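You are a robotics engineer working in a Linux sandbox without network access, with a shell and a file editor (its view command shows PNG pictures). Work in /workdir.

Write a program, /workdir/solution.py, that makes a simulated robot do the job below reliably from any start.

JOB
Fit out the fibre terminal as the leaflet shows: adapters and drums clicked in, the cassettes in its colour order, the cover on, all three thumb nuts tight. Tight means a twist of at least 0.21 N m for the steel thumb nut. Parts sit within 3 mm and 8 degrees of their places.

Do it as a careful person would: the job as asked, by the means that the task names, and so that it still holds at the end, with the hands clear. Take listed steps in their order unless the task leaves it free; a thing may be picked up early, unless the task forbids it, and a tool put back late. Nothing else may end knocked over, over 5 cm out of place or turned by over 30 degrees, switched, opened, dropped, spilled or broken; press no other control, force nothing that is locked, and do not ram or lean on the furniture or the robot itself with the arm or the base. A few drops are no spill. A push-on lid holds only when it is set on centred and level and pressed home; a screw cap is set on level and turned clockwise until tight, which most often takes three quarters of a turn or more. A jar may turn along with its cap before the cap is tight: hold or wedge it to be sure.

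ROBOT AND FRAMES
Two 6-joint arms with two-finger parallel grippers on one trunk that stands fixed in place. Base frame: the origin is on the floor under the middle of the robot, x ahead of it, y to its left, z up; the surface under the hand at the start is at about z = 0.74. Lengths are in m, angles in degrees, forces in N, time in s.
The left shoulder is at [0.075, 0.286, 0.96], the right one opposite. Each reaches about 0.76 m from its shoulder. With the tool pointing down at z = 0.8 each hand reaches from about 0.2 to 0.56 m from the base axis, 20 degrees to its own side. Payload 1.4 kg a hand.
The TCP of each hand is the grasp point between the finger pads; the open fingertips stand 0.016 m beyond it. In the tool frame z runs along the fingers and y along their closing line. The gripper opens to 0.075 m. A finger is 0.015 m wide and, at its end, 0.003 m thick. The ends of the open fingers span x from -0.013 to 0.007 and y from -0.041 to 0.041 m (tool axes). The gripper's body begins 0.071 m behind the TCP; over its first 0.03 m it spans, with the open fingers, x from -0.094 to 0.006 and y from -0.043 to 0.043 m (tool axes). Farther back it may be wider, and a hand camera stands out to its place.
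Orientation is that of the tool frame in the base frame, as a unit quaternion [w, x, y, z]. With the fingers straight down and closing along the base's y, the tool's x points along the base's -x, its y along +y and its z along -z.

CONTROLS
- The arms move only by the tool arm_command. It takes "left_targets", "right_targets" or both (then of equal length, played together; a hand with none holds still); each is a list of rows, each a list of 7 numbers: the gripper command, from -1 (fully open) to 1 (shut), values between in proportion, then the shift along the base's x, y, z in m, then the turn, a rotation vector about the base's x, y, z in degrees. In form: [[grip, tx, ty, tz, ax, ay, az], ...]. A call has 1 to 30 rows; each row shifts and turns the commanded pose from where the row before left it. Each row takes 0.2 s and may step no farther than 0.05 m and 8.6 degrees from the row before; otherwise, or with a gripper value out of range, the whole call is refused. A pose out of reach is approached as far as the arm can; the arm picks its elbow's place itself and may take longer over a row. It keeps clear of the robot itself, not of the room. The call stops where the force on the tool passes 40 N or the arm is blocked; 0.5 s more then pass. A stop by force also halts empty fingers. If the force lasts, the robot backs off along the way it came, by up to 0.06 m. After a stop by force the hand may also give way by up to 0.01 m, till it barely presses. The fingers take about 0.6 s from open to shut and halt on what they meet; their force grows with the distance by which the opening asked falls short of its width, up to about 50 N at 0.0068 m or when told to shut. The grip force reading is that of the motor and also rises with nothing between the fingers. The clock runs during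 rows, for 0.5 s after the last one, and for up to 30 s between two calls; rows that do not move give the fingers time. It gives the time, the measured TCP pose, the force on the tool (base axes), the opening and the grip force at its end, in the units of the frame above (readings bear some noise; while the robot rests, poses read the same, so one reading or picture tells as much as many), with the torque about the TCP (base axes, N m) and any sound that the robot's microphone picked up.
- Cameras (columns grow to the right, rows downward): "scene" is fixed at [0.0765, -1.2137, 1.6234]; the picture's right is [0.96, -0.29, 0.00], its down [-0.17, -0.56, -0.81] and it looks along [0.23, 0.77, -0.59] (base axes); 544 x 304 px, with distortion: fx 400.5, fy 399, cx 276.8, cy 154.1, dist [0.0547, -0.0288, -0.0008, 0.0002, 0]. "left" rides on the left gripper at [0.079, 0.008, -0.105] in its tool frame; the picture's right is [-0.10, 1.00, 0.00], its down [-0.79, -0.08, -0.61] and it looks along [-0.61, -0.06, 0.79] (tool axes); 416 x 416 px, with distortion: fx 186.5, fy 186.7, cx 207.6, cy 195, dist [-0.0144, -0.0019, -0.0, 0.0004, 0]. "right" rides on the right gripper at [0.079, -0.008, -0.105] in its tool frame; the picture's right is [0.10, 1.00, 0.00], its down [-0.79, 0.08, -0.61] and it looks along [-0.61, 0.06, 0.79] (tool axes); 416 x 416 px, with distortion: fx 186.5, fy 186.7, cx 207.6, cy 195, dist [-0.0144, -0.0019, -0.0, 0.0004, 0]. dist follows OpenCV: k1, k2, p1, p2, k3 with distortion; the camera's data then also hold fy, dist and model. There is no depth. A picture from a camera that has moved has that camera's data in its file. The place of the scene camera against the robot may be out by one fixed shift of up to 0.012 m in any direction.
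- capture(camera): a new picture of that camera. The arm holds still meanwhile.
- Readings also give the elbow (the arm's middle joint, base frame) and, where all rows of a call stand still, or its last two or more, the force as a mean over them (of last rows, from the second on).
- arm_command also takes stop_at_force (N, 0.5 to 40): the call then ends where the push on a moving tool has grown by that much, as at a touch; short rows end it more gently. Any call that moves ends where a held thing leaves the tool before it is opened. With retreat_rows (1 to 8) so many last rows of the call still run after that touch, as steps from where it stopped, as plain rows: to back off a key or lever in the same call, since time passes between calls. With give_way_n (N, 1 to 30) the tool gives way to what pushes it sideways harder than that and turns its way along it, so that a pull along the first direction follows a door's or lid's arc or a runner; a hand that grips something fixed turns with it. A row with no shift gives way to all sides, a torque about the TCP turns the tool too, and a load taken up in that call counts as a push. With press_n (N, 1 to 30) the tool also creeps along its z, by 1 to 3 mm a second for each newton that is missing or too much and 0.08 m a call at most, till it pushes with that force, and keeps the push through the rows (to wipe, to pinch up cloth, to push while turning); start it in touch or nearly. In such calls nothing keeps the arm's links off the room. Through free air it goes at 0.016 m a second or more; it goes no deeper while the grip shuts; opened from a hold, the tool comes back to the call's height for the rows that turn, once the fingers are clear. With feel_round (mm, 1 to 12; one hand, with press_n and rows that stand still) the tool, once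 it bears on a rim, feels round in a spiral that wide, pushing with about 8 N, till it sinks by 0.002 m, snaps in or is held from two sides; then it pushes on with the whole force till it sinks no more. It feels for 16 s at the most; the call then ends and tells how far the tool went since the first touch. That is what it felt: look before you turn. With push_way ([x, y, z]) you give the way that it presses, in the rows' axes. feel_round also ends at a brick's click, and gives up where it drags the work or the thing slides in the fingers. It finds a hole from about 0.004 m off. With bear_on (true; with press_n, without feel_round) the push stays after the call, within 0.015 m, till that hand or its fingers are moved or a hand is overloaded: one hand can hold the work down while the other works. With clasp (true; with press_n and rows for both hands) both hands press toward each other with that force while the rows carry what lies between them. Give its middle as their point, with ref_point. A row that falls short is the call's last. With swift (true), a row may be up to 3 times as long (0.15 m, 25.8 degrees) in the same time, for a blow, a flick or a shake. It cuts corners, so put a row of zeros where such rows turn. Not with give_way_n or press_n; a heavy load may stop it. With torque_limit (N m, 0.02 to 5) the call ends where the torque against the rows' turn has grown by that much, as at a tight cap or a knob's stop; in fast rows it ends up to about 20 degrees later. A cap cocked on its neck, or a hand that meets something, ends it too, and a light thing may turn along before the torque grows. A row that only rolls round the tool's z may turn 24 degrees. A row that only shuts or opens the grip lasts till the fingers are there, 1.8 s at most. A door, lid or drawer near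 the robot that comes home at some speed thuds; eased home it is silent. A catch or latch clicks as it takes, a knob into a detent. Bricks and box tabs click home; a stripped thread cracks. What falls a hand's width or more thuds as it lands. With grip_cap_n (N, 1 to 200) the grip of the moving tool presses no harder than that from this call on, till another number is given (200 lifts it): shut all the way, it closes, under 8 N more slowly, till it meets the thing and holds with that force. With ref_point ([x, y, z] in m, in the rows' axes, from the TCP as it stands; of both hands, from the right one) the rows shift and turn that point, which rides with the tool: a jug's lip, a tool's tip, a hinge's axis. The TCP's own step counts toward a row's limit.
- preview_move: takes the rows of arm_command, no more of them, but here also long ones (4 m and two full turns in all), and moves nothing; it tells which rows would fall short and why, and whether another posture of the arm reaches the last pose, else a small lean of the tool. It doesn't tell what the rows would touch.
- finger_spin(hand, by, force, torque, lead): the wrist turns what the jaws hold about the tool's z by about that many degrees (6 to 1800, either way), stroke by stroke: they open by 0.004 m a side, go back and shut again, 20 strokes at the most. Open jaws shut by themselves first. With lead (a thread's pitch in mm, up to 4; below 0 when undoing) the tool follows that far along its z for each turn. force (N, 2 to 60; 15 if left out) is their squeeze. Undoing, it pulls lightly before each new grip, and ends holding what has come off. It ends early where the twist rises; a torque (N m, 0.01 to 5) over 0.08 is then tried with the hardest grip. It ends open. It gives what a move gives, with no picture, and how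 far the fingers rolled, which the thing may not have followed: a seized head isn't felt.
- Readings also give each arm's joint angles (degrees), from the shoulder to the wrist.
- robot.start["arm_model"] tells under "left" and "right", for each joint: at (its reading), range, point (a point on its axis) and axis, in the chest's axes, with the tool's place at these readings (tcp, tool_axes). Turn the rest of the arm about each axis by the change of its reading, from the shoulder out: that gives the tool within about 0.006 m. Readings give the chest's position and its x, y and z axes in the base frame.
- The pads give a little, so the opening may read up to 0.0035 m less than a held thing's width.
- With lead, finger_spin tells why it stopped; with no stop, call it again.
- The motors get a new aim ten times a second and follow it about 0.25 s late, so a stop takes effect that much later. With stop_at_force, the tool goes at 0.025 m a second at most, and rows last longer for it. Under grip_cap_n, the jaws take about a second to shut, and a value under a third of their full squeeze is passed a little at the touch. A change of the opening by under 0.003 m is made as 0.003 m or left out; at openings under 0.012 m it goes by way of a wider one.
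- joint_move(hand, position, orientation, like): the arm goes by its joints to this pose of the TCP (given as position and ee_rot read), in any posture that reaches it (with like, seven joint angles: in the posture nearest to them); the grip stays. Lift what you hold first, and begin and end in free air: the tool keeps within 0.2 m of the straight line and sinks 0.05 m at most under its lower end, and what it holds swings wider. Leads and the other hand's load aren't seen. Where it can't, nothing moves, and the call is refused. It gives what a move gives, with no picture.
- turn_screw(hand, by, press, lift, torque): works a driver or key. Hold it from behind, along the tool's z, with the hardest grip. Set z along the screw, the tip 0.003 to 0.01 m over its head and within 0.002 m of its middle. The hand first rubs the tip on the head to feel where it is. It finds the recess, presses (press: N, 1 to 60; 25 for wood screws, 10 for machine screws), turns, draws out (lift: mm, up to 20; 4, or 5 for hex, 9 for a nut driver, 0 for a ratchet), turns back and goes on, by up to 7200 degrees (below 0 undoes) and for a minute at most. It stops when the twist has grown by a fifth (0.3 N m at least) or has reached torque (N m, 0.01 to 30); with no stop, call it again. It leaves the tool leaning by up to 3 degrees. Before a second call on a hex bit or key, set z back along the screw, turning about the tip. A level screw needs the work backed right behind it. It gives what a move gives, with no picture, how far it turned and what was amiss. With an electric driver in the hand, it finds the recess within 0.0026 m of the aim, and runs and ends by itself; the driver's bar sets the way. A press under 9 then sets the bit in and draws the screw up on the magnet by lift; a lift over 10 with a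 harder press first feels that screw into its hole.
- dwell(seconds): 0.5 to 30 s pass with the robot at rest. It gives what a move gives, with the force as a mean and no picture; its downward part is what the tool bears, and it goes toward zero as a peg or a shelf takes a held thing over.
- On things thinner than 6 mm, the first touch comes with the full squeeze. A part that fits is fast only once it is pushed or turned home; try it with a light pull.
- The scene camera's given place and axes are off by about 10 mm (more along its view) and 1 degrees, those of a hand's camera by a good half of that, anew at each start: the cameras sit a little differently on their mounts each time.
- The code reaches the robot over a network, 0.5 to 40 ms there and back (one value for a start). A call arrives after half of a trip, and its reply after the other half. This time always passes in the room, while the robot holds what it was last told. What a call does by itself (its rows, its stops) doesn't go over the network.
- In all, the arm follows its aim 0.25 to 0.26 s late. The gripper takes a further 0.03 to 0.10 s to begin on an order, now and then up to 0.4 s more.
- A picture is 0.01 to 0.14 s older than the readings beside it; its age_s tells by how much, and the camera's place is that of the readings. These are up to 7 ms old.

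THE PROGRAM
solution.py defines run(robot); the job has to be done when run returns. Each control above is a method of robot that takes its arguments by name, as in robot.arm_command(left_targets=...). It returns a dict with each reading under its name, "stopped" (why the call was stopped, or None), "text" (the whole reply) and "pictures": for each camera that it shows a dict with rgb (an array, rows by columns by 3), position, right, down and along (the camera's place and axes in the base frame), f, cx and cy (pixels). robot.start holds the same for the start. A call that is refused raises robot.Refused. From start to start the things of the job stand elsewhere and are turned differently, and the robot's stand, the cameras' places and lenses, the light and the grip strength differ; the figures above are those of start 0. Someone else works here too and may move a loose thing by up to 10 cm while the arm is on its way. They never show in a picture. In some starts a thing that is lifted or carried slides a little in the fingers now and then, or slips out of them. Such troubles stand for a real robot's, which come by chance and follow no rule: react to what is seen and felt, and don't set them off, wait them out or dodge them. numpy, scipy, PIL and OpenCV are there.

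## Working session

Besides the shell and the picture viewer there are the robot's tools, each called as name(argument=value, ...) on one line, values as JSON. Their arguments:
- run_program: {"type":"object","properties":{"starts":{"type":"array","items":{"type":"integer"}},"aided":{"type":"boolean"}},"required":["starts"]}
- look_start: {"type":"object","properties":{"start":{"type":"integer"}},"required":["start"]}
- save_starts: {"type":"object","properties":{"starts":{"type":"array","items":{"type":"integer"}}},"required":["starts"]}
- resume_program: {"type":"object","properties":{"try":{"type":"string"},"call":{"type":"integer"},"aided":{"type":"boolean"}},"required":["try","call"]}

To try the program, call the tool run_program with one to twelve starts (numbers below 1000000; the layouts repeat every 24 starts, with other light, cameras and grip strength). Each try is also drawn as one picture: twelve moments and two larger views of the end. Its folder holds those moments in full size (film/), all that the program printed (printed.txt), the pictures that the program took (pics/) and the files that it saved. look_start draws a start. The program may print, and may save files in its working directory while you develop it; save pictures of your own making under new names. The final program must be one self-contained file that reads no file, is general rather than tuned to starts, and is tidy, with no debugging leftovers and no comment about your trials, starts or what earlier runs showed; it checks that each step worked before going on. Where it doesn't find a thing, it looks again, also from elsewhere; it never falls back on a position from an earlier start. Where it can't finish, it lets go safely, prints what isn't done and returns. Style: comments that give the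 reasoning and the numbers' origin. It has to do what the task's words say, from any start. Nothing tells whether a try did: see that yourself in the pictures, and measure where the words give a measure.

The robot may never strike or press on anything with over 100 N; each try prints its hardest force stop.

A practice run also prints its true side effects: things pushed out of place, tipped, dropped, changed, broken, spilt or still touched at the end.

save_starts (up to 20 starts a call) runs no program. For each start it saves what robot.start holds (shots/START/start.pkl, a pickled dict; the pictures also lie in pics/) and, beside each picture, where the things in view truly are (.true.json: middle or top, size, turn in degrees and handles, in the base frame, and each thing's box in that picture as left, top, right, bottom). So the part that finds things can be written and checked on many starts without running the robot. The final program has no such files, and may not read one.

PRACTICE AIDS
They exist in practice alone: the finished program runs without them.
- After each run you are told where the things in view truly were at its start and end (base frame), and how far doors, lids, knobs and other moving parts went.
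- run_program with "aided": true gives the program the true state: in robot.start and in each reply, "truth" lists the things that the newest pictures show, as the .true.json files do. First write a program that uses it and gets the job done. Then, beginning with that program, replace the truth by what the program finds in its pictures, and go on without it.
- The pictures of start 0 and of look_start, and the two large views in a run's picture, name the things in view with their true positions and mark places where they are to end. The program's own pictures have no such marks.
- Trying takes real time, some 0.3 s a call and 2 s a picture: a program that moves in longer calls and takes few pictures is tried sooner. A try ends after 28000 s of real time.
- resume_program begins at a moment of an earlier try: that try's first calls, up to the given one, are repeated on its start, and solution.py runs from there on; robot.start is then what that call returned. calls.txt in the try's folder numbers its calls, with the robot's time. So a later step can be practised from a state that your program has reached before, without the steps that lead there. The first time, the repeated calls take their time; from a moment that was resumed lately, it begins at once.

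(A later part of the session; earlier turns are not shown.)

```bash
cd /workdir; cat src/e_arm.py
```

```text
# -------------------------------------------------------------------- arms

STIFFNESS = np.array([80, 80, 80, 10, 10, 10]) * 1e3  # N mm a radian, from pressing on the table
LEAST_BEND = 22 * DEG  # with a straighter elbow the arm follows its rows late and badly
MOST_BEND = 143 * DEG  # beyond it the wrist meets the arm's own base
WIDEST = 75.0
SHUT = 0.0
# The robot stops short of its own beam, a box with this far corner. Spheres (x, y, z in
# tool axes, radius) give the poses that preview_move refuses for that, to within 10 mm.
BEAM = np.array([145, 412, 103])
SPHERES = np.array([(91, 0, -121, 33), (-45, 0, -150, 68), (-11, 25, -31, 57), (-11, -25, -31, 57),
                    (-79, 50, -53, 34), (-79, -50, -53, 34)])


class Arm:
    """One arm. Its true joint angles are the readings plus offsets that calibration finds."""

    def __init__(self, robot, name):
        self.robot, self.name, self.shoulder = robot, name, SHOULDERS[name]
        self.side = np.sign(self.shoulder[1])
        self.offsets = np.zeros(6)
        self.read(robot.start)
        picture = robot.start["pictures"][name]
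        axes = Rotation.from_matrix(np.transpose([picture[k] for k in ("right", "down", "along")]))
        self.lean = np.zeros(3)
        self.bracket = inverse(self.tool) @ frame(np.multiply(picture["position"], 1e3) - TABLE, axes.as_matrix())
        self.eye = self.bracket[:3, 3]  # where the robot takes the camera to be
        self.aim, self.goal, self.asked = self.q, self.tool, WIDEST
        self.trim = np.zeros(3)  # shift of the aim that makes up for friction and sag
        self.weight = 0.0  # of what is held, in N
        self.thing = self.hold = self.grip = None  # what is held, how, and its pose in the tool's axes
        self.heard = ""
        self.table_colour = np.log(TABLE_COLOUR)  # as this camera last saw it
        self.in_step = True  # whether the robot's commanded pose is known to be self.aim

    def read(self, reply):
        """Take in the readings. The position has the finest steps, so it is trusted most."""
        w, x, y, z = reply[self.name + "_ee_rot"]
        angles = np.delete(reply[self.name + "_joint angles"], 2) - [0, 0, 0, 0, 90, 0]
        angles = angles * DEG * [-self.side, 1, 1, 1, -self.side, -self.side]
        position = np.multiply(reply[self.name + "_position"], 1e3) - TABLE
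        pose, J = forward(self.shoulder, angles)
        turn = rot_vector(Rotation.from_quat([x, y, z, w]).as_matrix() @ pose[:3, :3].T)
        scale = np.r_[[1 / 0.1] * 3, [1 / 0.0006] * 3]  # rounding of the readings: mm, radians
        A, b = J * scale[:, None], np.r_[position - pose[:3, 3], turn] * scale
        self.q = angles + np.linalg.solve(A.T @ A + np.eye(6) / 0.0006 ** 2, A.T @ b)
        self.opening = reply[self.name + "_grip_width"] * 1e3
        self.force = np.array(reply[self.name + "_contact_force"], float)
        self.moment = np.array(reply[self.name + "_moment"], float)  #dbg

    def true_pose(self, q):
        return forward(self.shoulder, q + self.offsets)[0]

    @property
    def mount(self):
        """The camera's pose in the tool's axes; a lean about the fingertips keeps them where they are seen."""
        return nudged(TIP, np.r_[0, 0, 0, self.lean]) @ inverse(TIP) @ self.bracket

    @property
    def tool(self):
        return self.true_pose(self.q)

    @property
    def load(self):
        """The pose of what is held."""
        return self.tool @ self.grip

    @property
    def wrench(self):
        """Force (N) and torque (N mm) of the tool, from how far the joints trail their aim."""
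        J = forward(self.shoulder, self.q + self.offsets)[1]
        return np.linalg.solve(J.T, STIFFNESS * (self.aim - self.q))

    def leeway(self, poses):
        """How far (mm) these poses lie inside the arm's working range.

        The range ends where the elbow is nearly straight or sharply bent, at the beam, in
        front of the other arm, and 3 degrees before each stop; there a degree counts as 3 mm.
        """
        q, short = backward(self.shoulder, poses)
        read = q - self.offsets
        stops = np.minimum(read - RANGES[:, 0], RANGES[:, 1] - read).min(-1) - 3 * DEG
        stops = np.minimum(stops, MOST_BEND - read[..., 2])
        slack = (UPPER_ARM + FOREARM) * (1 - np.cos((LEAST_BEND + self.offsets[2]) / 2))
        centres = apply(poses, SPHERES[:, :3])
        centres[..., 1] = abs(centres[..., 1])
        beam = (np.linalg.norm(np.maximum(centres - BEAM, 0), axis=-1) - SPHERES[:, 3]).min(-1) - 10
        return np.min([3 * stops / DEG, -short - slack, beam, poses[..., 1, 3] * self.side + 240], 0)

    def aim_for(self, pose, push=(0, 0, 0), twist=0.0):
        """The reading to ask for so that the tool comes to the pose and pushes with
        that force and that twist (N mm) about the vertical."""
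        q = backward(self.shoulder, moved(pose, self.trim), LEAST_BEND + self.offsets[2] - 3 * DEG)[0]
        wrench = np.r_[np.add(push, self.weight * UP), 0, 0, twist]
        aim = q - self.offsets + forward(self.shoulder, q)[1].T @ wrench / STIFFNESS
        return np.clip(aim, RANGES[:, 0] + DEG, RANGES[:, 1] - DEG)

    def take_in(self, reply):
        self.read(reply)
        self.heard += " ".join(line for line in reply["text"].splitlines() if line.startswith("heard"))
        if reply["stopped"]:
            self.fall_out(reply["stopped"])

    def fall_out(self, why):
        self.aim, self.goal, self.trim, self.in_step = self.q, self.tool, np.zeros(3), False
        raise Stopped(f"the {self.name} arm: {why}")

    def check_arrival(self, within):
        """Rows that the robot cuts short are not reported, so the pose is checked."""
        if np.linalg.norm((self.goal - self.tool)[:3, 3]) > within:
            self.fall_out("it did not get to its place")

    def play(self, aims, opening=None, stride=45, **options):
        """Go through the aims by the joints, in rows of at most stride mm, 8 degrees, and 11 at a joint."""
        self.asked = self.asked if opening is None else min(opening, WIDEST)
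        rows, last = [], forward(self.shoulder, self.aim)[0]
        for aim in aims:
            for count in itertools.count(int(abs(aim - self.aim).max() / (11 * DEG)) + 1):
                poses = [last] + [forward(self.shoulder, q)[0] for q in np.linspace(self.aim, aim, count + 1)[1:]]
                steps = np.array([np.r_[b[:3, 3] - a[:3, 3], rot_vector(b[:3, :3] @ a[:3, :3].T) / DEG]
                                  for a, b in zip(poses, poses[1:])])
                if (np.linalg.norm(steps.reshape(-1, 2, 3), axis=2) <= [stride, 8.2]).all():
                    break
            rows += [[1 - 2 * self.asked / WIDEST, *(s[:3] / 1e3), *s[3:]] for s in steps]
            self.aim, last = aim, poses[-1]
        for i in range(0, len(rows), 30):
            targets = {self.name + "_targets": np.array(rows[i:i + 30]).tolist()}
            self.take_in(self.robot.arm_command(**targets, **options))

    def line(self, goal, down=0.0, **options):
        """Move in a straight line, ending with a downward push of so many N."""
        step = step_to(self.goal, goal)
        count = int(max(np.linalg.norm(step[:3]) / 25, np.linalg.norm(step[3:]) / (7 * DEG))) + 1
        shares = np.arange(1, count + 1) / count
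        aims = [self.aim_for(between(self.goal, goal, s), -down * UP * (s == 1)) for s in shares]
        self.goal = goal
        self.play(aims, **options)

    def touch(self, goal, down=3.0):
        """Come down onto something at 25 mm a second; four times that may strike with 40 N."""
        self.line(goal, down, stride=5)

    def cross(self, goal, height, fence, opening=None):
        """Go straight up, across by the joints, and straight down to the goal. On the way
        across, the hand and its load stay above the height and short of x = fence."""
        bulk = hand_points(WIDEST, self.mount)
        if self.thing:
            bulk = np.vstack([bulk, apply(self.grip, self.thing.kind.corners)])

        def column(pose):
            rise = max(height - apply(pose, bulk)[:, 2].min(), 0)
            return [raised(pose, z) for z in np.linspace(0, rise, int(np.ceil(rise / 35)) + 1)]

        up, down = column(self.goal), column(goal)[::-1]
        if not self.in_step:
            self.play([self.aim_for(pose) for pose in up])
            self.fall_in()
            up = up[-1:]
        a, b = (backward(self.shoulder, pose, LEAST_BEND)[0] for pose in (up[-1], down[0]))
        count = int(max(apart(up[-1], down[0]) / 80, abs(b - a).max() / (25 * DEG))) + 1
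        across = [column(forward(self.shoulder, q)[0])[-1] for q in np.linspace(a, b, count + 1)[1:-1]]
        across = [moved(pose, [min(fence - apply(pose, bulk)[:, 0].max(), 0), 0, 0]) for pose in across]
        self.goal, self.trim = goal, np.zeros(3)
        self.play([self.aim_for(pose) for pose in up[1:] + across + down + [goal]], opening)
        self.check_arrival(30)

    def fall_in(self):
        """A stop leaves the commanded pose unknown; a joint move to the present aim sets it anew."""
        pose = forward(self.shoulder, self.aim)[0]
        x, y, z, w = Rotation.from_matrix(pose[:3, :3]).as_quat()
        position = ((pose[:3, 3] + TABLE) / 1e3).tolist()
        with contextlib.suppress(self.robot.Refused):  # then it is tried again on the next way
            self.take_in(self.robot.joint_move(hand=self.name, position=position, orientation=[w, x, y, z]))
            self.in_step = True

    def settle(self, goal, within=(1.0, 1.0, 2.0), tries=4, **options):
        """Move to a pose in free air and correct the aim till the readings agree with it."""
        for _ in range(tries):
            self.line(goal, **options)
            miss = goal[:3, 3] - self.tool[:3, 3]
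            if (abs(miss) < within).all():
                break
            self.trim = self.trim + 0.7 * np.clip(miss, -8, 8)
        self.check_arrival(14)

    def jaws(self, opening, **options):
        self.play([self.aim], opening, **options)

    def look(self, clutter):
        """A picture may be 0.14 s older than the readings, so it is only taken with the arm at rest."""
        for _ in range(6):
            before = self.tool
            self.read(self.robot.dwell(seconds=0.5))
            if np.linalg.norm((self.tool - before)[:3, 3]) < 1:
                break
            DEV('still moving', (self.tool - before)[:3, 3])  #dbg
        shot = Shot(self.robot.capture(camera=self.name)["pictures"][self.name], self, clutter)
        DEV.shot(shot)  #dbg
        return shot

    def find_fingers(self, shots):
        """Set the camera's place on its mount by the outlines of the open fingers.

        It may be 20 mm off, mostly along the view. The fingers are darker than
        nearly anything behind them, so only clear edges count.
        """
        def outline(opening):
            corners = [(FINGER_OUTLINE + [0, opening / 2, 0]) * [1, side, 1] for side in (-1, 1)]
            return Shape(lines=[pair for c in corners for pair in zip(c, c[1:])], spacing=1)

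        views = [(shot, outline(shot.opening)) for shot in shots]
        shifts = np.transpose(mesh(span(9, 1), span(9, 1), span(22, 2))) @ self.mount[:3, :3].T
        scores = 0
        for shot, shape in views[:4]:
            shot.refresh()
            shot.fingers[:] = False
            scores = scores + shot.scan(shape, shot.tool @ frame(shifts), most=60)
        shift = shifts[scores.argmax()]
        for radius in (3, 2, 1.5, 1.5):
            found = []
            for shot, shape in views:
                off, weight, J = shot.measure(shot.tool @ frame(shift), *shape.edges(self.mount[:3, 3]), radius)
                found.append(np.c_[J[:, :3], off, weight ** 2 / (1 + (off / (0.3 * radius)) ** 2)])
            J, off, weight = np.split(np.vstack(found), [3, 4], axis=1)
            shift = shift + np.linalg.solve(J.T @ (J * weight) + 0.01 * np.eye(3), J.T @ (weight * off)).ravel()
        self.bracket = moved(self.bracket, -shift)
        for shot in shots:
            shot.refresh()
```

```bash
cd /workdir; cat src/f_bench.py
```

```text
# --------------------------------------------------------------- the bench

CROSSING = 112  # least height of a hand between places: the handle of the fitted cover is 90 high


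def misplaced(A, B):
    """How far the housing's corners lie apart at two poses, or at one and each of many."""
    return np.linalg.norm(apply(A, HOUSING.corners) - apply(B, HOUSING.corners), axis=-1).max(-1)


class Thing:
    """A part, at a pose on the bench or on its seat in the housing, or a fixture."""

    def __init__(self, kind, pose):
        self.kind, self.pose, self.seat = kind, pose, None
        self.held = False
        self.former = []  # poses that it was moved away from

    @property
    def upright(self):
        return self.pose[2, 2] > np.cos(8 * DEG)

    def gap(self, kind, poses):
        """Room in plan view between this thing and one of that kind at each pose, up to 80 mm."""
        room = np.minimum(self.kind.beyond(self.pose, poses[:, :3, 3]) - kind.radius, 80)
        near = room < 80
        inside = room[near] + kind.radius - kind.half.min()
        room[near] = np.minimum(kind.beyond(poses[near], apply(self.pose, self.kind.outline)).min(-1), inside)
        return np.minimum(room, 80)


class Bench:
    """What is known of the work place, and how the cameras find it out."""

    def __init__(self, robot):
        self.arms = [Arm(robot, name) for name in SHOULDERS]
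        self.housing = Thing(HOUSING, flat(540, 0))  # only where to look first
        self.things = []
        self.mirages = []  # things that a closer look did not find
        self.fixtures = [Thing(TRUNK, np.eye(4))]
        self.strip = self.leaflet = self.table = None
        self.parked = set()
        self.surveys = 0

    @property
    def loose(self):
        return [thing for thing in self.things if not thing.seat and not thing.held]

    @property
    def missing(self):
        return [kind for kind in KINDS if sum(thing.kind is kind for thing in self.things) < kind.count]

    def set_housing(self, pose):
        self.housing.pose = pose
        for thing in self.things:
            if thing.seat:
                thing.pose = pose @ thing.seat.pose

    def assign(self, seat, thing):
        seat.thing, seat.fast, thing.seat, thing.pose = thing, False, seat, self.housing.pose @ seat.pose

    def forget(self, thing):
        self.things.remove(thing)
        if thing.seat:
            thing.seat.thing, thing.seat.fast = None, False

    def obstacles(self, *but):
        return [t for t in [self.housing] + self.things + self.fixtures if t not in but and not t.held]

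    def screens(self, *but):
        """Things that may hide others from a camera."""
        return [(t.kind.shape, t.pose) for t in self.things if t not in but and not t.held and t.kind is not COVER]

    def on_table(self, kind, poses):
        """How far the footprint lies inside the table's edges at each pose."""
        corners = apply(poses, kind.outline if kind.round else kind.corners)[..., :2]
        return np.minimum(corners - self.table[0], self.table[1] - corners).min((-1, -2))

    def clearance(self, arm, poses, opening, obstacles):
        """The least room round the hand at each pose, beyond a margin, up to 8 mm.

        The margin is 1.5 mm at the fingertips and grows by 0.04 of the distance
        from them, for a tool that leans two degrees more than it should.
        """
        points = hand_points(opening, arm.mount)
        margin = 1.5 + 0.04 * np.linalg.norm(points - TIP[:3, 3], axis=1)
        world = apply(poses, points)
        room = np.where(points[:, 2] < 0, world[..., 2], np.inf)
        for thing in obstacles:
            hull = thing.kind.hull
            if len(poses) and apart(poses, thing.pose).min() < hull.radius + 200:
                local = apply(inverse(thing.pose), world)
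                near = ((local > hull.low - 15) & (local < hull.high + 15)).all(-1)
                room[near] = np.minimum(room[near], hull.distance(local[near]))
        return np.minimum((room - margin).min(1), 8)

    # ---- moving a camera about

    def look(self, arm):
        return arm.look([(t.kind.hull if t.kind is COVER else t.kind.shape, t.pose) for t in self.obstacles()])

    def travel(self, arm, goal, opening=None):
        """Take one hand to a pose, with the other out of its way."""
        for other in self.arms:
            if other is not arm:
                self.park(other)
        self.parked.discard(arm)
        # At the crossing height the leaflet has leant 40 mm back from its foot.
        fence = apply(self.leaflet.pose, LEAFLET.outline)[:, 0].min() + 20 if self.leaflet else np.inf
        arm.cross(goal, CROSSING, fence, opening)

    def park(self, arm):
        if arm not in self.parked:
            arm.cross(frame([270, 420 * arm.side, 230], pointing(25 * DEG * arm.side, 0)), CROSSING, np.inf)
            self.parked.add(arm)

    def vantages(self, arm, target, distances):
        """Poses that show the target from these distances, 16 degrees from the tool's z,
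        in the half of the picture that the fingers leave free; also their tilts and rolls."""
        heading = np.arctan2(*(target - arm.shoulder)[1::-1])
        yaw, tilt, roll, distance = mesh(heading + span(30, 30) * DEG, np.arange(0, 41, 8) * DEG,
                                         span(90, 30) * DEG, distances)
        R = pointing(yaw, tilt, roll)
        sight = arm.mount[:3, 3] + np.outer(distance, [-np.sin(16 * DEG), 0, np.cos(16 * DEG)])
        poses = frame(target - np.einsum("nij,nj->ni", R, sight), R)
        good = (arm.leeway(poses) > 5) & (poses[:, 2, 3] > CROSSING) & (poses[:, 1, 3] * arm.side > -170)
        good[good] = self.clearance(arm, raised(poses[good], -25), WIDEST, self.obstacles()) > 5
        return poses[good], tilt[good], roll[good]

    def look_at(self, arm, target, distance, turn=0.0):
        """A picture of the target from as steeply above as may be, with a roll near turn (degrees)."""
        poses, tilt, roll = self.vantages(arm, np.asarray(target, float), np.multiply(distance, [1, 1.2, 1.5, 1.9]))
        if not len(poses):
            raise Trouble(f"the {arm.name} camera cannot get a view")
        far = np.linalg.norm(poses[:, :3, 3] - target, axis=1)
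        best = poses[np.argmin(tilt / DEG + 0.25 * abs(roll / DEG - turn) + 0.15 * far)]
        self.travel(arm, best, None if arm.thing else WIDEST)
        return self.look(arm)

    def nearest_arm(self, point):
        return min(self.arms, key=lambda arm: abs(arm.shoulder[1] - point[1]) + 80 * (arm in self.parked))

    # ---- the housing, and the arms' errors

    @property
    def covered(self):
        return any(thing.seat and thing.kind is COVER for thing in self.things)

    def sight_housing(self, shot, reach, others=()):
        """The housing as this picture shows it near where it is expected, or None."""
        others = self.screens() + list(others)
        shape = CLOSED if self.covered else HOUSING.shape
        # A cover in the hand dims the edges behind it.
        dimmed = 0.08 * (self.covered or any(arm.thing and arm.thing.kind is COVER for arm in self.arms))
        best = (None, 0)
        for reach in sorted({reach, 25}):
            pose, share = refind_housing(shot, self.housing.pose, reach, others, shape=shape)
            DEV.fit(shot, 'closed' if self.covered else 'housing', pose, share)  #dbg
            DEV('housing', DEV.six(step_to(self.housing.pose, pose)), share)  #dbg
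            # A fit that barely moves the housing needs less evidence than one that does.
            moved_by = misplaced(pose, self.housing.pose)
            level = not self.table or (abs(pose[2, 3]) < 12 and pose[2, 2] > np.cos(3 * DEG))
            merit = level * (share + dimmed - (0.54 if moved_by < 7 else 0.63))
            best = max(best, (pose, merit), key=lambda result: result[1])
            if merit > 0.14:
                break
        return best[0]

    def seek_housing(self, arm):
        """Look for the housing from one place after another; the picture and its pose in it."""
        for dx, dy, turn in ((0, 0, 0), (0, 0, -60), (-70, 50, 30), (70, -50, -30), (-70, -70, 0), (70, 70, 60)):
            shot = self.look_at(arm, self.housing.pose[:3, 3] + [dx, dy, 0], 360, turn * arm.side)
            pose = self.sight_housing(shot, 25)
            pose = find_housing(shot) if pose is None else pose
            if pose is not None:
                self.set_housing(levelled(pose))
                return shot, pose
        raise Trouble("the housing is not to be seen")

    def calibrate(self):
        """Find each arm's joint offsets from views of the housing in very different postures."""
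        sightings = []
        for arm in self.arms:
            arm.find_fingers([Shot(arm.robot.start["pictures"][arm.name], arm)])
        for arm in self.arms:
            shot, pose = self.seek_housing(arm)
            own = [(shot, inverse(shot.pose) @ pose)]
            poses = self.vantages(arm, self.housing.pose[:3, 3], (270, 350))[0]
            angles = backward(arm.shoulder, poses)[0] * [3, 2, 2, 1.5, 1.5, 0.5]  # by their usual ranges
            chosen = [np.linalg.norm(angles - angles.mean(0), axis=1).argmax()]
            while len(chosen) < 7:
                chosen.append(np.linalg.norm(angles[:, None] - angles[chosen], axis=2).min(1).argmax())
            for i in sorted(chosen, key=lambda i: angles[i, 5] * arm.side):
                self.fit_arms(sightings + own)
                self.travel(arm, poses[i])
                shot = self.look(arm)
                pose = self.sight_housing(shot, 25)
                pose = find_housing(shot) if pose is None else pose
                if pose is not None:
                    own.append((shot, inverse(shot.pose) @ pose))
            arm.find_fingers([shot for shot, _ in own])
            sightings += own
        self.fit_arms(sightings)

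    def fit_arms(self, sightings):
        """Joint offsets, camera leans and the housing's place that best explain the sightings.

        A sighting is good to about 1 mm and 0.25 degrees, and one far off counts for little.
        Offsets are expected within 3 degrees, a camera's lean about the fingertips within 0.4.
        """
        def unpack(x):
            for arm, part in zip(self.arms, x[3:].reshape(2, 9)):
                arm.offsets, arm.lean = part[:6], part[6:]
            return flat(*x[:3])

        def misses(x):
            housing = unpack(x)
            steps = [step_to(housing, shot.arm.true_pose(shot.q) @ shot.arm.mount @ seen) for shot, seen in sightings]
            steps = np.array(steps) / np.repeat([1, 0.25 * DEG], 3)
            size = (steps ** 2).mean(1, keepdims=True) / 6 + 1e-9
            steps *= np.sqrt(np.log1p(size) / size)
            return np.r_[steps.ravel(), x[3:] / np.tile(np.repeat([3, 0.4], [6, 3]) * DEG, 2)]

        x = np.concatenate([self.housing.pose[:2, 3], [yaw_of(self.housing.pose)]]
                           + [np.r_[arm.offsets, arm.lean] for arm in self.arms])
        result = least_squares(misses, x, x_scale=np.r_[100, 100, np.ones(19)], method="lm", xtol=1e-4, ftol=1e-4)
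        self.set_housing(unpack(result.x))
        DEV('fit_arms', len(sightings), result.x[:2], result.x[2:] / DEG, 'rms', np.sqrt((result.fun[:-18].reshape(-1, 6) ** 2).mean(1)))  #dbg

    # ---- the table and the loose parts

    def survey(self):
        """Pictures of the whole table. Each further survey takes them from other places."""
        x, y, turn = ((0, 0, 0), (-50, 70, 60), (50, -60, -60), (0, 110, -30))[self.surveys % 4]
        self.surveys += 1
        places = ((500, 130), (340, 130), (340, 400), (500, 400), (660, 400), (660, 130))
        return [self.look_at(arm, [a + x, (b + y) * arm.side, 0], 330, turn)
                for arm in sorted(self.arms, key=lambda arm: arm in self.parked) for a, b in places]

    def map_table(self, shots):
        """Find the table's edges, the dark strip and the leaflet, steep views counting most."""
        xs, ys = np.arange(150, 1000, 3), np.arange(-800, 800, 3)

        def level(z):
            return np.stack(np.broadcast_arrays(xs[:, None], ys, z), -1)

        def share(colour, z):
            grid, votes, weights = level(z), 0, 1e-4
            for shot in shots:
                way = shot.pose[:3, 3] - grid
                weight = shot.shows(grid) * (way[..., 2] / np.linalg.norm(way, axis=-1)) ** 8
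                votes = votes + weight * shot.sample(shot.pixels(grid), shot.colours[colour].astype(np.float32))
                weights = weights + weight
            return votes / weights

        bare = share("table", 0)
        front = xs[np.argmax(bare[:, abs(ys) < 450].mean(1) > 0.5)]
        sides = ys[bare[(xs > front) & (xs < front + 450)].mean(0) > 0.5]
        self.table = [[front, sides.min()], [front + 640, sides.max()]]
        # The strip lies along the front edge, and the leaflet stands at the back.
        depth = (xs[:, None] - front) * (ys > sides.min() + 20) * (ys < sides.max() - 20)
        depth = depth * (HOUSING.beyond(self.housing.pose, level(0)) > 15)
        dark = (share("black", STRIP.height) - bare) * (depth > 30) * (depth < 130)
        self.strip = Thing(STRIP, best_oblong(dark, xs, ys, STRIP.half, (0, 9), 90 + span(4, 1)))
        taken = (1 - 2 * bare) * (depth > 390) * (depth < 640)
        self.leaflet = Thing(LEAFLET, best_oblong(taken, xs, ys, LEAFLET.half - [5, 0], (0, 20), -90 + span(12, 1.5)))
        self.fixtures[1:] = [self.strip, self.leaflet]
        DEV('table', np.ravel(self.table), 'strip', DEV.xyw(self.strip.pose), 'leaflet', DEV.xyw(self.leaflet.pose))  #dbg

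    def rests(self, kind, pose):
        """How a part at about this pose may be lying: as it is or, if it is an adapter,
        flat on the table, flat across the strip, or leaning on the strip's end."""
        along, across, _ = (inverse(self.strip.pose) @ pose)[:3, 3]
        past_end = abs(along) - STRIP.half[0]
        if kind not in (SINGLE, TWIN) or abs(across) > 20 or past_end > 25:
            return [pose]
        square = yaw_of(pose) + wrapped(yaw_of(self.strip.pose) - yaw_of(pose), np.pi)
        rests = [flat(*pose[:2, 3], yaw, STRIP.height) for yaw in (yaw_of(pose), square) if past_end < 10]
        if past_end > -15:
            outward = np.sign(along * np.cos(square - yaw_of(self.strip.pose)))
            rests += [flat(*pose[:2, 3], square, 6) @ frame(R=rot(1, outward * tilt * DEG)) for tilt in (16, 25)]
        return rests + [levelled(pose)] * bool(past_end > 0)

    def sight(self, shot, kind, pose, reach, others, akin=True):
        """A loose part's pose in a picture, within reach of a guess, and how sure that is (up to 1)."""
        turns = [0] if kind.round else span(reach / 2, 3)
        pose = best_painted(shot, kind, around(pose, span(reach, max(2, reach / 10)), turns), others, akin)[0]
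        results = []
        for rest in self.rests(kind, pose):
            level = rest[2, 2] > np.cos(8 * DEG)
            rest = slid_along_view(shot, pose, step_to(pose, rest))
            poses = around(rest, span(4, max(1, kind.radius / 80)), [0] if kind.round else span(min(8, 400 / kind.radius), 1.5))
            found, share = shot.search(kind.shape, poses, STANDING if level else LEANING, others)
            match = paint_match(shot, kind, found[None], others, akin)[0][0]
            DEV.fit(shot, kind.name, found, share, f'm{match:.2f}')  #dbg
            # The fit may have drifted along the view, and a round part's turn means nothing.
            found = slid_along_view(shot, found, np.r_[found[:3, :3].T @ UP * (rest - found)[2, 3], 0, 0, 0])
            found = frame(found[:3, 3], rest[:3, :3]) if kind.round else levelled(found, rest[2, 3]) if level else found
            # Edges and colours should agree, but very good edges will do alone. The cover's are faint.
            share += 0.15 * (kind is COVER)
            results.append((found, np.clip(match + 0.1, share - 0.3, share) + 0.05 * level))
        return max(results, key=lambda result: result[1])

    def take_stock(self, shots):
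        """Add the parts that these pictures show and that are not yet known.

        A true part shows in most of the pictures that have its place in view, though up to
        30 mm elsewhere; steep views count most.
        """
        def weight(shot, pose):
            return (1 + (apart(shot.pose, pose) / shot.pose[2, 3]) ** 2) ** -2

        def namesakes(pose):
            near = [min(spots[shot], key=lambda s: apart(s[1], pose), default=None) for shot in shots]
            return [(shot, s) for shot, s in zip(shots, near) if s and apart(s[1], pose) < 30]

        def support(pose):
            votes = {shot: match for shot, (match, _) in namesakes(pose)}
            views = [shot for shot in shots if shot in votes or paint_match(shot, kind, pose[None], screens)[1][0]]
            return np.average([votes.get(shot, 0) for shot in views] + [0], weights=[weight(s, pose) for s in views] + [0.1])

        def claim(pose):
            for shot, taken in namesakes(pose):
                spots[shot] = [s for s in spots[shot] if s is not taken]

        def trust(pose):
            return 0.6 ** sum(t.kind is kind and apart(t.pose, pose) < 20 for t in self.mirages)

        for kind in self.missing:
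            known = [thing for thing in self.things if thing.kind is kind]
            screens = self.screens(*known) + [(HOUSING.shape, self.housing.pose)]
            spots = {shot: spot(shot, kind, 0, screens) for shot in shots}
            for thing in known:
                claim(thing.pose)
            found = []
            while len(found) < kind.count - len(known) + 2:
                rated = [(support(pose) * match ** 0.5 * trust(pose), weight(shot, pose), shot, pose)
                         for shot in shots for match, pose in spots[shot] if self.is_vacant(kind, pose)]
                score, _, shot, pose = max(rated, key=lambda r: r[0] * r[1] ** 0.3, default=(0, 0, 0, 0))
                if score < 0.25:
                    break
                claim(pose)
                pose, sureness = self.sight(shot, kind, pose, 4, screens, akin=False)
                DEV.stock(kind, score, pose, sureness)  #dbg
                found += [(score * sureness, pose)] if sureness > 0.42 else []
            for _, pose in sorted(found, key=lambda f: -f[0]):
                if kind in self.missing and self.is_vacant(kind, pose):
                    self.things.append(Thing(kind, pose))

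    def is_vacant(self, kind, pose):
        """Whether a part could lie here: on the table, and not in something else."""
        others = [t for t in self.obstacles() if t is not self.strip or kind not in (SINGLE, TWIN)]
        return self.on_table(kind, pose) > -15 and all(
            t.gap(kind, pose[None])[0] > -7 - kind.radius / 8 and t.kind.beyond(t.pose, pose[:3, 3]) > 6 for t in others)
```

```bash
cd /workdir; cat src/g_hands.py
```

```text
# ---------------------------------------------------------------- handling

Grip = namedtuple("Grip", "cost arm hold heading blockers")
GAPE, RELEASE = 14, 9  # how much wider than a part the jaws open to take it, and to leave it
# The jaws fix a part but for a small slide along the pads and a pitch about their closing line.
GRIPPED = np.array([3, 0.3, 0.3, 0.3 * DEG, 2 * DEG, 0.5 * DEG])
SLID = np.array([8, 0.4, 8, 0.5 * DEG, 15 * DEG, 1 * DEG])
SEATED = np.array([0.4, 0.4, 5, 2 * DEG, 2 * DEG, 1 * DEG])
TIGHT = 0.3  # N m: the 0.21 asked for, and a margin for the joints' friction
OVER_POSTS = 86  # a part's underside at this height clears all of the open housing


def tool_for(grip, pose):
    return pose @ flat(0, 0, grip.heading) @ grip.hold.pose


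def tip_height(tool):
    return apply(tool, FINGERTIPS)[..., 2].min(-1)


class Handling(Bench):
    """The motions: take, put down, fit, press, screw, rake and slide."""

    def __init__(self, robot):
        super().__init__(robot)
        self.lost_at = None  # where a part that is missing was last
        self.housing_in_doubt = False
        self.taken_from = None  # where the part in hand lay
        self.engaged = None  # the seat that it has touched

    # ---- seeing what is at hand

    def refind(self, shot, thing, reach):
        """Take a loose part's pose from this picture. One that is not there is forgotten."""
        pose, sureness = self.sight(shot, thing.kind, thing.pose, reach, self.screens(thing))
        DEV('refind', thing.kind.name, DEV.six(step_to(thing.pose, pose)), sureness)  #dbg
        if sureness < 0.4:
            self.mirages.append(thing)
            self.lose(thing, "is not where it was")
        thing.pose = pose

    def lose(self, thing, why):
        self.forget(thing)
        self.lost_at = thing.pose[:3, 3] * [1, 1, 0]
        raise Trouble(f"the {thing.kind.name} {why}")

    def refind_neighbours(self, shot, thing):
        """Places from different pictures disagree by up to 15 mm, too much for the fingers' room."""
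        for other in self.loose + [self.strip]:
            if other is not thing and other.gap(thing.kind, thing.pose[None])[0] < 45:
                pose, sureness = self.sight(shot, other.kind, other.pose, 14, self.screens(other))
                if sureness > 0.55 and apart(pose, thing.pose) > 15:
                    other.pose = pose

    def check_grip(self, arm, shot):
        """Find the held part in a picture; it may have slid in the fingers or out of them."""
        thing, kind = arm.thing, arm.thing.kind
        if arm.opening < arm.hold.width - 7:
            self.dropped(arm)
        order = [1, 0, 2, 4, 3, 5] if arm.hold.turn else slice(None)
        along = flat(0, 0, arm.hold.turn * DEG)
        expected = shot.tool @ arm.grip

        def search(xs, zs, pitches, spread):
            x, z, pitch = mesh(xs, zs, np.multiply(pitches, DEG))
            poses = expected @ along @ frame(np.c_[x, 0 * x, z], rot(1, pitch)) @ inverse(along)
            return shot.search(kind.shape, poses, spread[order], tries=2)

        pose, share = search(span(4, 0.7), [0], [0], GRIPPED)
        slid, slid_share = search(span(12, 1), span(10, 2), span(6, 1.5) if kind is COVER else span(24, 4), SLID)
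        DEV('grip', arm.opening, DEV.six(step_to(expected, pose)), share, 'free', DEV.six(step_to(expected, slid)), slid_share)  #dbg
        if slid_share - 0.008 * np.linalg.norm(step_to(pose, slid)[:3]) > share + 0.09:
            pose, share = slid, slid_share
        DEV.fit(shot, kind.name, pose, share, 'grip')  #dbg
        if share > 0.35:
            arm.grip = inverse(shot.tool) @ pose
        thing.pose = arm.load

    def dropped(self, arm):
        thing = arm.thing
        thing.pose, arm.thing, arm.weight = arm.load, None, 0.0
        self.lose(thing, "has left the fingers")

    def check_housing(self, shot, reach, others=()):
        """Take the housing's pose as this arm sees it, so that the arm's own errors drop out."""
        pose = self.sight_housing(shot, reach, others)
        if pose is None:
            self.housing_in_doubt = True
            raise Trouble("the housing is not where it was")
        self.set_housing(pose)

    def observe(self, arm, reach):
        """Measure the held part and the housing in one picture."""
        shot = self.look(arm)
        self.check_grip(arm, shot)
        self.check_housing(shot, reach, [(arm.thing.kind.shape, arm.load)])
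        return shot

    # ---- taking and putting down

    def take(self, thing, grip):
        arm, hold, kind = grip.arm, grip.hold, thing.kind
        opening = min(hold.width + GAPE, WIDEST)
        near = kind.height - hold.tip + 5
        self.travel(arm, raised(tool_for(grip, thing.pose), near + 40), opening)
        for reach in (24, 6):
            shot, before = self.look(arm), thing.pose
            self.refind(shot, thing, reach)
            if reach > 6:
                self.refind_neighbours(shot, thing)
            # A round part, or one turned by half a turn, may come back with another heading.
            grip = grip._replace(heading=grip.heading + self.same_heading(kind, before, thing.pose))
            tool = tool_for(grip, thing.pose)
            if arm.leeway(tool) < -4 or self.clearance(arm, tool[None], opening, self.obstacles())[0] < -2:
                raise Trouble(f"the {kind.name} cannot be taken as planned")
            arm.settle(raised(tool, near), (1.5, 1.5, 2.5), 3)
        # The fingertips feel for the table, or the cover's top, which pictures place less well.
        ground = thing.pose[2, 3] + LID if kind is COVER else 0
        sunk, error = raised(tool, ground - tip_height(tool)), 0
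        if self.clearance(arm, sunk[None], opening, self.obstacles(thing))[0] > -1:
            arm.touch(raised(sunk, -1))
            error = np.clip(tip_height(arm.tool) - ground + 0.5, -7, 7)
        if tool[2, 3] - sunk[2, 3] > 0.5:
            arm.settle(raised(tool, error), (2, 2, 1), 3)
        part = raised(thing.pose @ flat(0, 0, grip.heading), error)
        self.grasp(arm, thing, hold, part)
        DEV('took', kind.name, 'error', error, arm.opening, DEV.six(step_to(inverse(hold.pose), arm.grip)))  #dbg
        arm.line(raised(arm.goal, 35 + 40 * (tip_height(tool) > 14 and kind is not COVER)))
        self.check_grip(arm, self.look(arm))

    @staticmethod
    def same_heading(kind, before, after):
        turn = yaw_of(before) - yaw_of(after)
        return turn if kind.round else np.pi * np.round(turn / np.pi)

    def grasp(self, arm, thing, hold, part):
        """Shut the jaws on a part at this pose. They centre it and turn it square to them."""
        arm.jaws(SHUT, grip_cap_n=200)
        if abs(arm.opening - hold.width + 1) > 5:
            arm.jaws(hold.width + GAPE)
            arm.line(raised(arm.goal, 40))
            self.lose(thing, "was not gripped properly")
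        ideal = inverse(hold.pose)
        free = [0, 1, 1, 1, 0, 0] if hold.turn else [1, 0, 1, 0, 1, 0]
        arm.grip = nudged(ideal, step_to(ideal, inverse(arm.tool) @ part) * free)
        arm.thing, arm.hold, thing.held = thing, hold, True
        arm.weight = 2.0 * (thing.kind is COVER)
        self.taken_from, self.engaged = levelled(part), None

    def let_go(self, arm, seat=None):
        """Open, on the table or on a seat, and rise clear of the part."""
        thing, arm.weight = arm.thing, 0.0
        thing.pose, thing.held, arm.thing = levelled(arm.load), False, None
        if seat:
            self.assign(seat, thing)
        arm.jaws(arm.hold.width + (RELEASE if seat else GAPE))
        arm.line(raised(arm.goal, thing.kind.height - arm.hold.tip + 35))

    def put(self, arm, pose):
        """Stand the held part on the table."""
        thing = arm.thing
        self.travel(arm, raised(pose @ inverse(arm.grip), 45))
        self.check_grip(arm, self.look(arm))
        tool = pose @ inverse(arm.grip)
        arm.settle(raised(tool, 12), (3, 3, 3), 2)
        arm.touch(raised(tool, -2), 2)
        self.let_go(arm)
        self.refind(self.look(arm), thing, 12)

    # ---- fitting

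    def place_of(self, seat, heading):
        return self.housing.pose @ seat.pose @ flat(0, 0, heading)

    def over(self, seat, grip, height=0.0):
        """The tool pose that has the held part so high over its seat."""
        return raised(self.place_of(seat, grip.heading) @ inverse(grip.arm.grip), height)

    def offset(self, seat, grip):
        return step_to(self.place_of(seat, grip.heading), grip.arm.load)

    def bring(self, seat, grip):
        """Carry the held part to above the housing, and check that it can go down from there."""
        arm, high = grip.arm, max(OVER_POSTS - seat.pose[2, 3], seat.depth + 22)
        self.travel(arm, self.over(seat, grip, high))
        self.observe(arm, 15)
        tool = self.over(seat, grip)
        if arm.leeway(tool) < 0 or self.clearance(arm, tool[None], arm.hold.width, self.obstacles())[0] < -2.5:
            DEV('cannot', arm.leeway(tool), self.clearance(arm, tool[None], arm.hold.width, self.obstacles())[0])  #dbg
            raise Trouble(f"the {seat.name} cannot be fitted as it is held")
        arm.settle(self.over(seat, grip, high - 8), (2, 2, 3), 2)

    def land(self, seat, grip, aside=0.0):
        """Measure again from just above the guides, and set the part on them, so far aside
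        along the tool's x, which pictures judge least well."""
        def tool(height):
            return self.over(seat, grip, seat.depth + height) @ frame([aside, 0, 0])

        grip.arm.settle(tool(6), tries=2)
        self.observe(grip.arm, 5)
        grip.arm.settle(tool(5), tries=2)
        self.engaged = seat
        grip.arm.touch(tool(-3))
        DEV('landed', DEV.six(self.offset(seat, grip)), 'depth', seat.depth)  #dbg

    def fit(self, seat, grip):
        """Bring the held part to its seat, ease it into the guides, and press it home."""
        arm = grip.arm

        def height():
            return self.offset(seat, grip)[2]

        self.bring(seat, grip)
        entered = max(seat.depth - 5.5, 2.5)
        for _ in range(5):
            self.land(seat, grip)
            if height() > entered:
                self.anchor(arm, seat, grip.heading)
            for force, sense in ((1.5, 1), (2.2, -1), (2.9, 1)):
                if height() > entered:
                    self.wiggle(arm, self.over(seat, grip, min(height(), seat.depth) - 3), force, sense)
                    DEV('wiggled', DEV.six(self.offset(seat, grip)))  #dbg
            if height() <= entered:
                self.observe(arm, 2.5)
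                DEV('inside', DEV.six(self.offset(seat, grip)))  #dbg
                if height() <= entered + 1.5 and np.hypot(*self.offset(seat, grip)[:2]) < 3:
                    break
        else:
            raise Trouble(f"the {seat.name} does not enter its guides")
        arm.touch(self.over(seat, grip))
        if height() > 3.5 and seat.push:
            self.wiggle(arm, self.over(seat, grip, -4), 2.5, 1)
        clicked = self.press(arm, self.over(seat, grip), seat.push)
        self.let_go(arm, seat)
        self.inspect(self.look(arm), seat)
        seat.fast = seat.fast and clicked

    def anchor(self, arm, seat, heading):
        """A part that rests on its guides is at a known height, which a picture judges less
        well than its direction; so it is moved along the line of sight to that height."""
        place = self.place_of(seat, heading)
        eye = apply(inverse(place), self.observe(arm, 2.5).pose[:3, 3])
        place = self.place_of(seat, heading)
        seen = apply(inverse(place), arm.load[:3, 3])
        rest = seat.depth - 0.3
        if -2 < seen[2] - rest < 7 and (seat.kind not in CASSETTES or seen[2] > rest - 1):
            seen = eye + (seen - eye) * (rest - eye[2]) / (seen[2] - eye[2])
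            arm.grip = inverse(arm.tool) @ frame(apply(place, seen), arm.load[:3, :3])
        DEV('rested', DEV.six(step_to(place, arm.load)))  #dbg

    def wiggle(self, arm, tool, force, sense):
        """Push down with 3 N while a sideways force goes round twice and the part turns a
        little to and fro. This overcomes friction, and the guides' bevels do the rest."""
        centre = frame((tool @ arm.grip)[:3, 3])
        aims = []
        for i, way in enumerate(np.tile(circle(6)[::sense], (2, 1))):
            turn = 0 if arm.thing.kind.round else np.sin(i * np.pi / 2) * min(1.5 * DEG, 1.5 / arm.thing.kind.radius)
            aims.append(arm.aim_for(centre @ flat(0, 0, turn) @ inverse(centre) @ tool, force * way - 3 * UP))
        arm.goal = tool
        arm.play(aims + [arm.aim_for(tool, -3 * UP)])

    def press(self, arm, tool, push):
        """Press with the given force or, without one, harder and harder till it clicks."""
        arm.heard, arm.goal = "", tool
        try:
            for force in [push] if push else (15, 21, 26, 30, 34, 37):
                arm.line(tool, force, stride=12)
                DEV('push', force, (arm.tool - tool)[:3, 3], arm.force, arm.heard)  #dbg
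                if "snap" in arm.heard:
                    break
            arm.line(tool, 1.5, stride=25)
        except Trouble as trouble:
            DEV('press stopped', trouble, arm.heard)  #dbg
            if arm.thing and arm.opening < arm.hold.width - 7:
                self.dropped(arm)
        return bool(push) or "snap" in arm.heard

    def inspect(self, shot, seat):
        """Check that a part sits on its seat; it is fast if it is also right down."""
        thing, kind, seat.fast = seat.thing, seat.kind, False
        self.check_housing(shot, 7.5)
        others = self.screens(thing) + [(HOUSING.shape, self.housing.pose)]
        pose, share = shot.search(kind.shape, raised(thing.pose, span(seat.depth / 2 + 1, 1)[:, None] + seat.depth / 2), SEATED, others)
        miss = step_to(thing.pose, pose)
        DEV.fit(shot, kind.name, pose, share, 'seated')  #dbg
        DEV('INSPECT', seat.name, DEV.six(miss), share)  #dbg
        seat.fast = share > 0.35 and miss[2] < 2.5
        self.set_housing(levelled(self.housing.pose))

    def poke(self, seat, arm, tool):
        """Press a part home with the shut fingertips; tool is in the axes of the housing."""
        self.travel(arm, raised(self.housing.pose @ tool, OVER_POSTS - tip_height(tool)), 30)
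        self.check_housing(self.look(arm), 15)
        arm.settle(raised(self.housing.pose @ tool, 25), (2, 2, 3), 2)
        self.check_housing(self.look(arm), 5)
        arm.settle(raised(self.housing.pose @ tool, 10), opening=SHUT)
        arm.touch(self.housing.pose @ tool)
        clicked = self.press(arm, self.housing.pose @ tool, seat.push)
        arm.line(raised(arm.goal, 40), opening=60)
        self.inspect(self.look(arm), seat)
        return clicked

    # ---- thumb nuts

    def stroke(self, seat, grip):
        """The headings about the grip's own that are in reach and clear, in clockwise order."""
        headings = grip.heading - span(105, 7.5) * DEG
        tools = self.place_of(seat, headings) @ grip.hold.pose
        room = self.clearance(grip.arm, tools, grip.hold.width + GAPE, self.obstacles(seat.thing))
        bad = (grip.arm.leeway(tools) < 6) | (room < -0.5)
        middle = len(headings) // 2
        bad[middle - 3:middle + 4] = False
        runs = np.cumsum(bad)
        DEV('stroke', headings[(runs == runs[middle]) & ~bad][[0, -1]] / DEG, grip.heading / DEG, grip.hold.tilt)  #dbg
        return headings[(runs == runs[middle]) & ~bad]

    def twirl(self, seat, arm, headings, pose, down=0.0, **options):
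        """Turn the whole hand about the stud; pose is the tool's on the seat, at heading zero."""
        tools = self.place_of(seat, headings) @ pose
        arm.goal = tools[-1]
        arm.play([arm.aim_for(tool, -down * UP) for tool in tools], **options)

    def start_thread(self, seat, grip):
        """Set the held nut on its stud and turn it till a light pull no longer lifts it off."""
        arm, headings = grip.arm, self.stroke(seat, grip)[-16:]
        first, last = grip._replace(heading=headings[0]), grip._replace(heading=headings[-1])
        self.bring(seat, first)
        for aside in (0, 0, 1.5, -1.5, 3, -3):
            self.land(seat, first, aside)
            pose = frame([0, 0, seat.depth - 3]) @ inverse(arm.grip) @ frame([aside, 0, 0])
            self.wiggle(arm, self.place_of(seat, headings[0]) @ pose, 1.2, 1)
            self.twirl(seat, arm, headings, pose, 3)
            DEV('turned', DEV.six(self.offset(seat, last)))  #dbg
            # Asking for 14 mm more pulls with 4 N at most, which is less than the housing weighs.
            arm.line(self.over(seat, last, seat.depth + 14))
            self.observe(arm, 5)
            DEV('pulled', DEV.six(self.offset(seat, last)), arm.force, arm.wrench[:3])  #dbg
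            if self.offset(seat, last)[2] < seat.depth + 3:
                break
            self.twirl(seat, arm, headings[::-1], raised(pose, 17))
        else:
            raise Trouble(f"the {seat.name} does not take its thread")
        arm.touch(self.over(seat, last, seat.depth - 2), 0)
        self.let_go(arm, seat)

    def screw(self, seat, grip):
        """Run a nut down, and tighten it. Its thread is 6 mm long, with a pitch of about 0.8 mm.

        On the way down the jaws squeeze so lightly that they slip when the nut arrives.
        """
        arm, hold = grip.arm, grip.hold
        headings, pose, wide = self.stroke(seat, grip), raised(hold.pose, 2), hold.width + 12

        def surround(heading):
            self.travel(arm, raised(self.place_of(seat, heading) @ pose, 40), wide)
            self.check_housing(self.look(arm), 15)
            arm.settle(self.place_of(seat, heading) @ pose, (1.5, 1.5, 2), 3)

        def turn(headings, squeeze, torque):
            """Whether the twist grew by so much (N m) on the way."""
            arm.jaws(SHUT, grip_cap_n=squeeze)
            if abs(arm.opening - hold.width + 1) > 5:
                arm.jaws(wide)
                self.lose(seat.thing, "is not on its stud")
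            try:
                self.twirl(seat, arm, headings, pose, torque_limit=torque)
            except Stopped as stop:
                DEV('turn stopped', stop, yaw_of(inverse(self.place_of(seat, headings[0]) @ pose) @ arm.tool) / DEG)  #dbg
                return "torque" in str(stop) or "twist" in str(stop)
            finally:
                DEV('turn', squeeze, arm.opening, arm.moment[2], arm.wrench[[0, 1, 2, 5]])  #dbg
                arm.jaws(wide)
            return False

        surround(headings[0])
        for _ in range(int(seat.turns * 2 * np.pi / np.ptp(headings)) + 1):
            if turn(headings, 8, 0.15) or not arm.in_step:
                break
            self.twirl(seat, arm, headings[::-1], pose)
            self.follow_housing(self.look(arm), seat)
        seat.turns = 1
        # One degree a row, or the late stop would add much to the twist.
        start = grip.heading + 15 * DEG
        surround(start)
        tight = turn(start - np.arange(30) * 1.0 * DEG, 200, TIGHT)
        DEV.nut(self, seat, grip, surround, turn, start, tight)  #dbg
        arm.line(raised(arm.goal, 35))
        self.inspect(self.look(arm), seat)
        seat.fast = seat.fast and tight

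    def follow_housing(self, shot, seat):
        """The housing may creep under the strokes; not every heading shows enough of it."""
        pose = self.sight_housing(shot, 5)
        if pose is not None:
            self.set_housing(pose)
            DEV.height(self, shot, seat)  #dbg

    # ---- sliding things on the table

    def rake(self, thing, arm, tool, shift):
        """Press the shut fingertips on a part, and draw it along by so much."""
        self.travel(arm, raised(tool, 45), 50)
        point = apply(inverse(thing.pose), apply(tool, TIP[:3, 3]))
        before = thing.pose
        self.refind(self.look(arm), thing, 24)
        after = thing.pose @ flat(0, 0, self.same_heading(thing.kind, before, thing.pose))
        tool = moved(tool, apply(after, point) - apply(before, point))
        arm.settle(raised(tool, 14), (2, 2, 3), 3, opening=SHUT)
        down = 7 if thing.kind is COVER else 3
        arm.touch(raised(tool, -1), down)
        length = np.linalg.norm(shift)
        tools = [moved(tool, shift * share - UP) for share in np.linspace(0, 1, int(length / 8) + 2)]
        arm.goal = tools[-1]
        # The table rubs with about half the load.
        arm.play([arm.aim_for(pose, down * (0.5 * shift / length - UP)) for pose in tools])
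        DEV('raked', thing.kind.name, shift, DEV.six(step_to(arm.goal, arm.tool)))  #dbg
        arm.goal = arm.tool
        arm.line(raised(arm.goal, 45))
        self.forget(thing)
        self.lost_at = thing.pose[:3, 3] + shift

    def slide(self, grip, path):
        """Take the housing by a wall and slide it through these poses."""
        arm = grip.arm
        self.travel(arm, raised(tool_for(grip, self.housing.pose), OVER_POSTS - 16), grip.hold.width + 20)
        for reach, height in ((15, 26), (5, 0)):
            self.check_housing(self.look(arm), reach)
            if apart(self.housing.pose, path[0]) > 20:
                raise Trouble("the housing has moved")
            arm.settle(raised(tool_for(grip, self.housing.pose), height), (2, 2, 2), 3)
        arm.jaws(SHUT, grip_cap_n=200)
        held = inverse(self.housing.pose) @ arm.tool
        if arm.opening < grip.hold.width + 4:
            goal = path[-1]
            try:
                self.drag(arm, held, path)
                # The housing trails the soft arm, so the aim is set beyond by what is still missing.
                for _ in range(2):
                    now = levelled(arm.tool @ inverse(held))
                    DEV('slid', DEV.xyw(path[0]), DEV.xyw(path[-1]), DEV.xyw(now), arm.opening, arm.wrench)  #dbg
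                    further = goal @ inverse(now) @ path[-1]
                    if 6 < misplaced(now, path[-1]) < 30 and arm.leeway(further @ held) > -5:
                        self.drag(arm, held, [goal, further])
                        goal = further
            finally:
                self.set_housing(levelled(arm.tool @ inverse(held)))
            arm.goal = arm.tool
            arm.line(arm.goal)
        arm.jaws(grip.hold.width + 20)
        arm.line(raised(arm.goal, OVER_POSTS - 16))
        self.check_housing(self.look(arm), 25)
        self.set_housing(levelled(self.housing.pose))

    def drag(self, arm, held, path):
        """Friction at the housing's four corners, 4.5 N in all, is in part made up for in advance."""
        feet, aims = HOUSING.corners[::2], []
        for a, b in zip(path, path[1:]):
            ways = apply(b, feet) - apply(a, feet)
            forces = 2.5 / 4 * ways / (np.linalg.norm(ways, axis=1, keepdims=True) + 1)
            for pose in (between(a, b, share) for share in (1 / 3, 2 / 3, 1)):
                tool = raised(pose, self.housing.pose[2, 3]) @ held
                twist = np.cross(apply(pose, feet) - tool[:3, 3], forces)[:, 2].sum()
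                aims.append(arm.aim_for(tool, forces.sum(0), twist))
        arm.play(aims)
```

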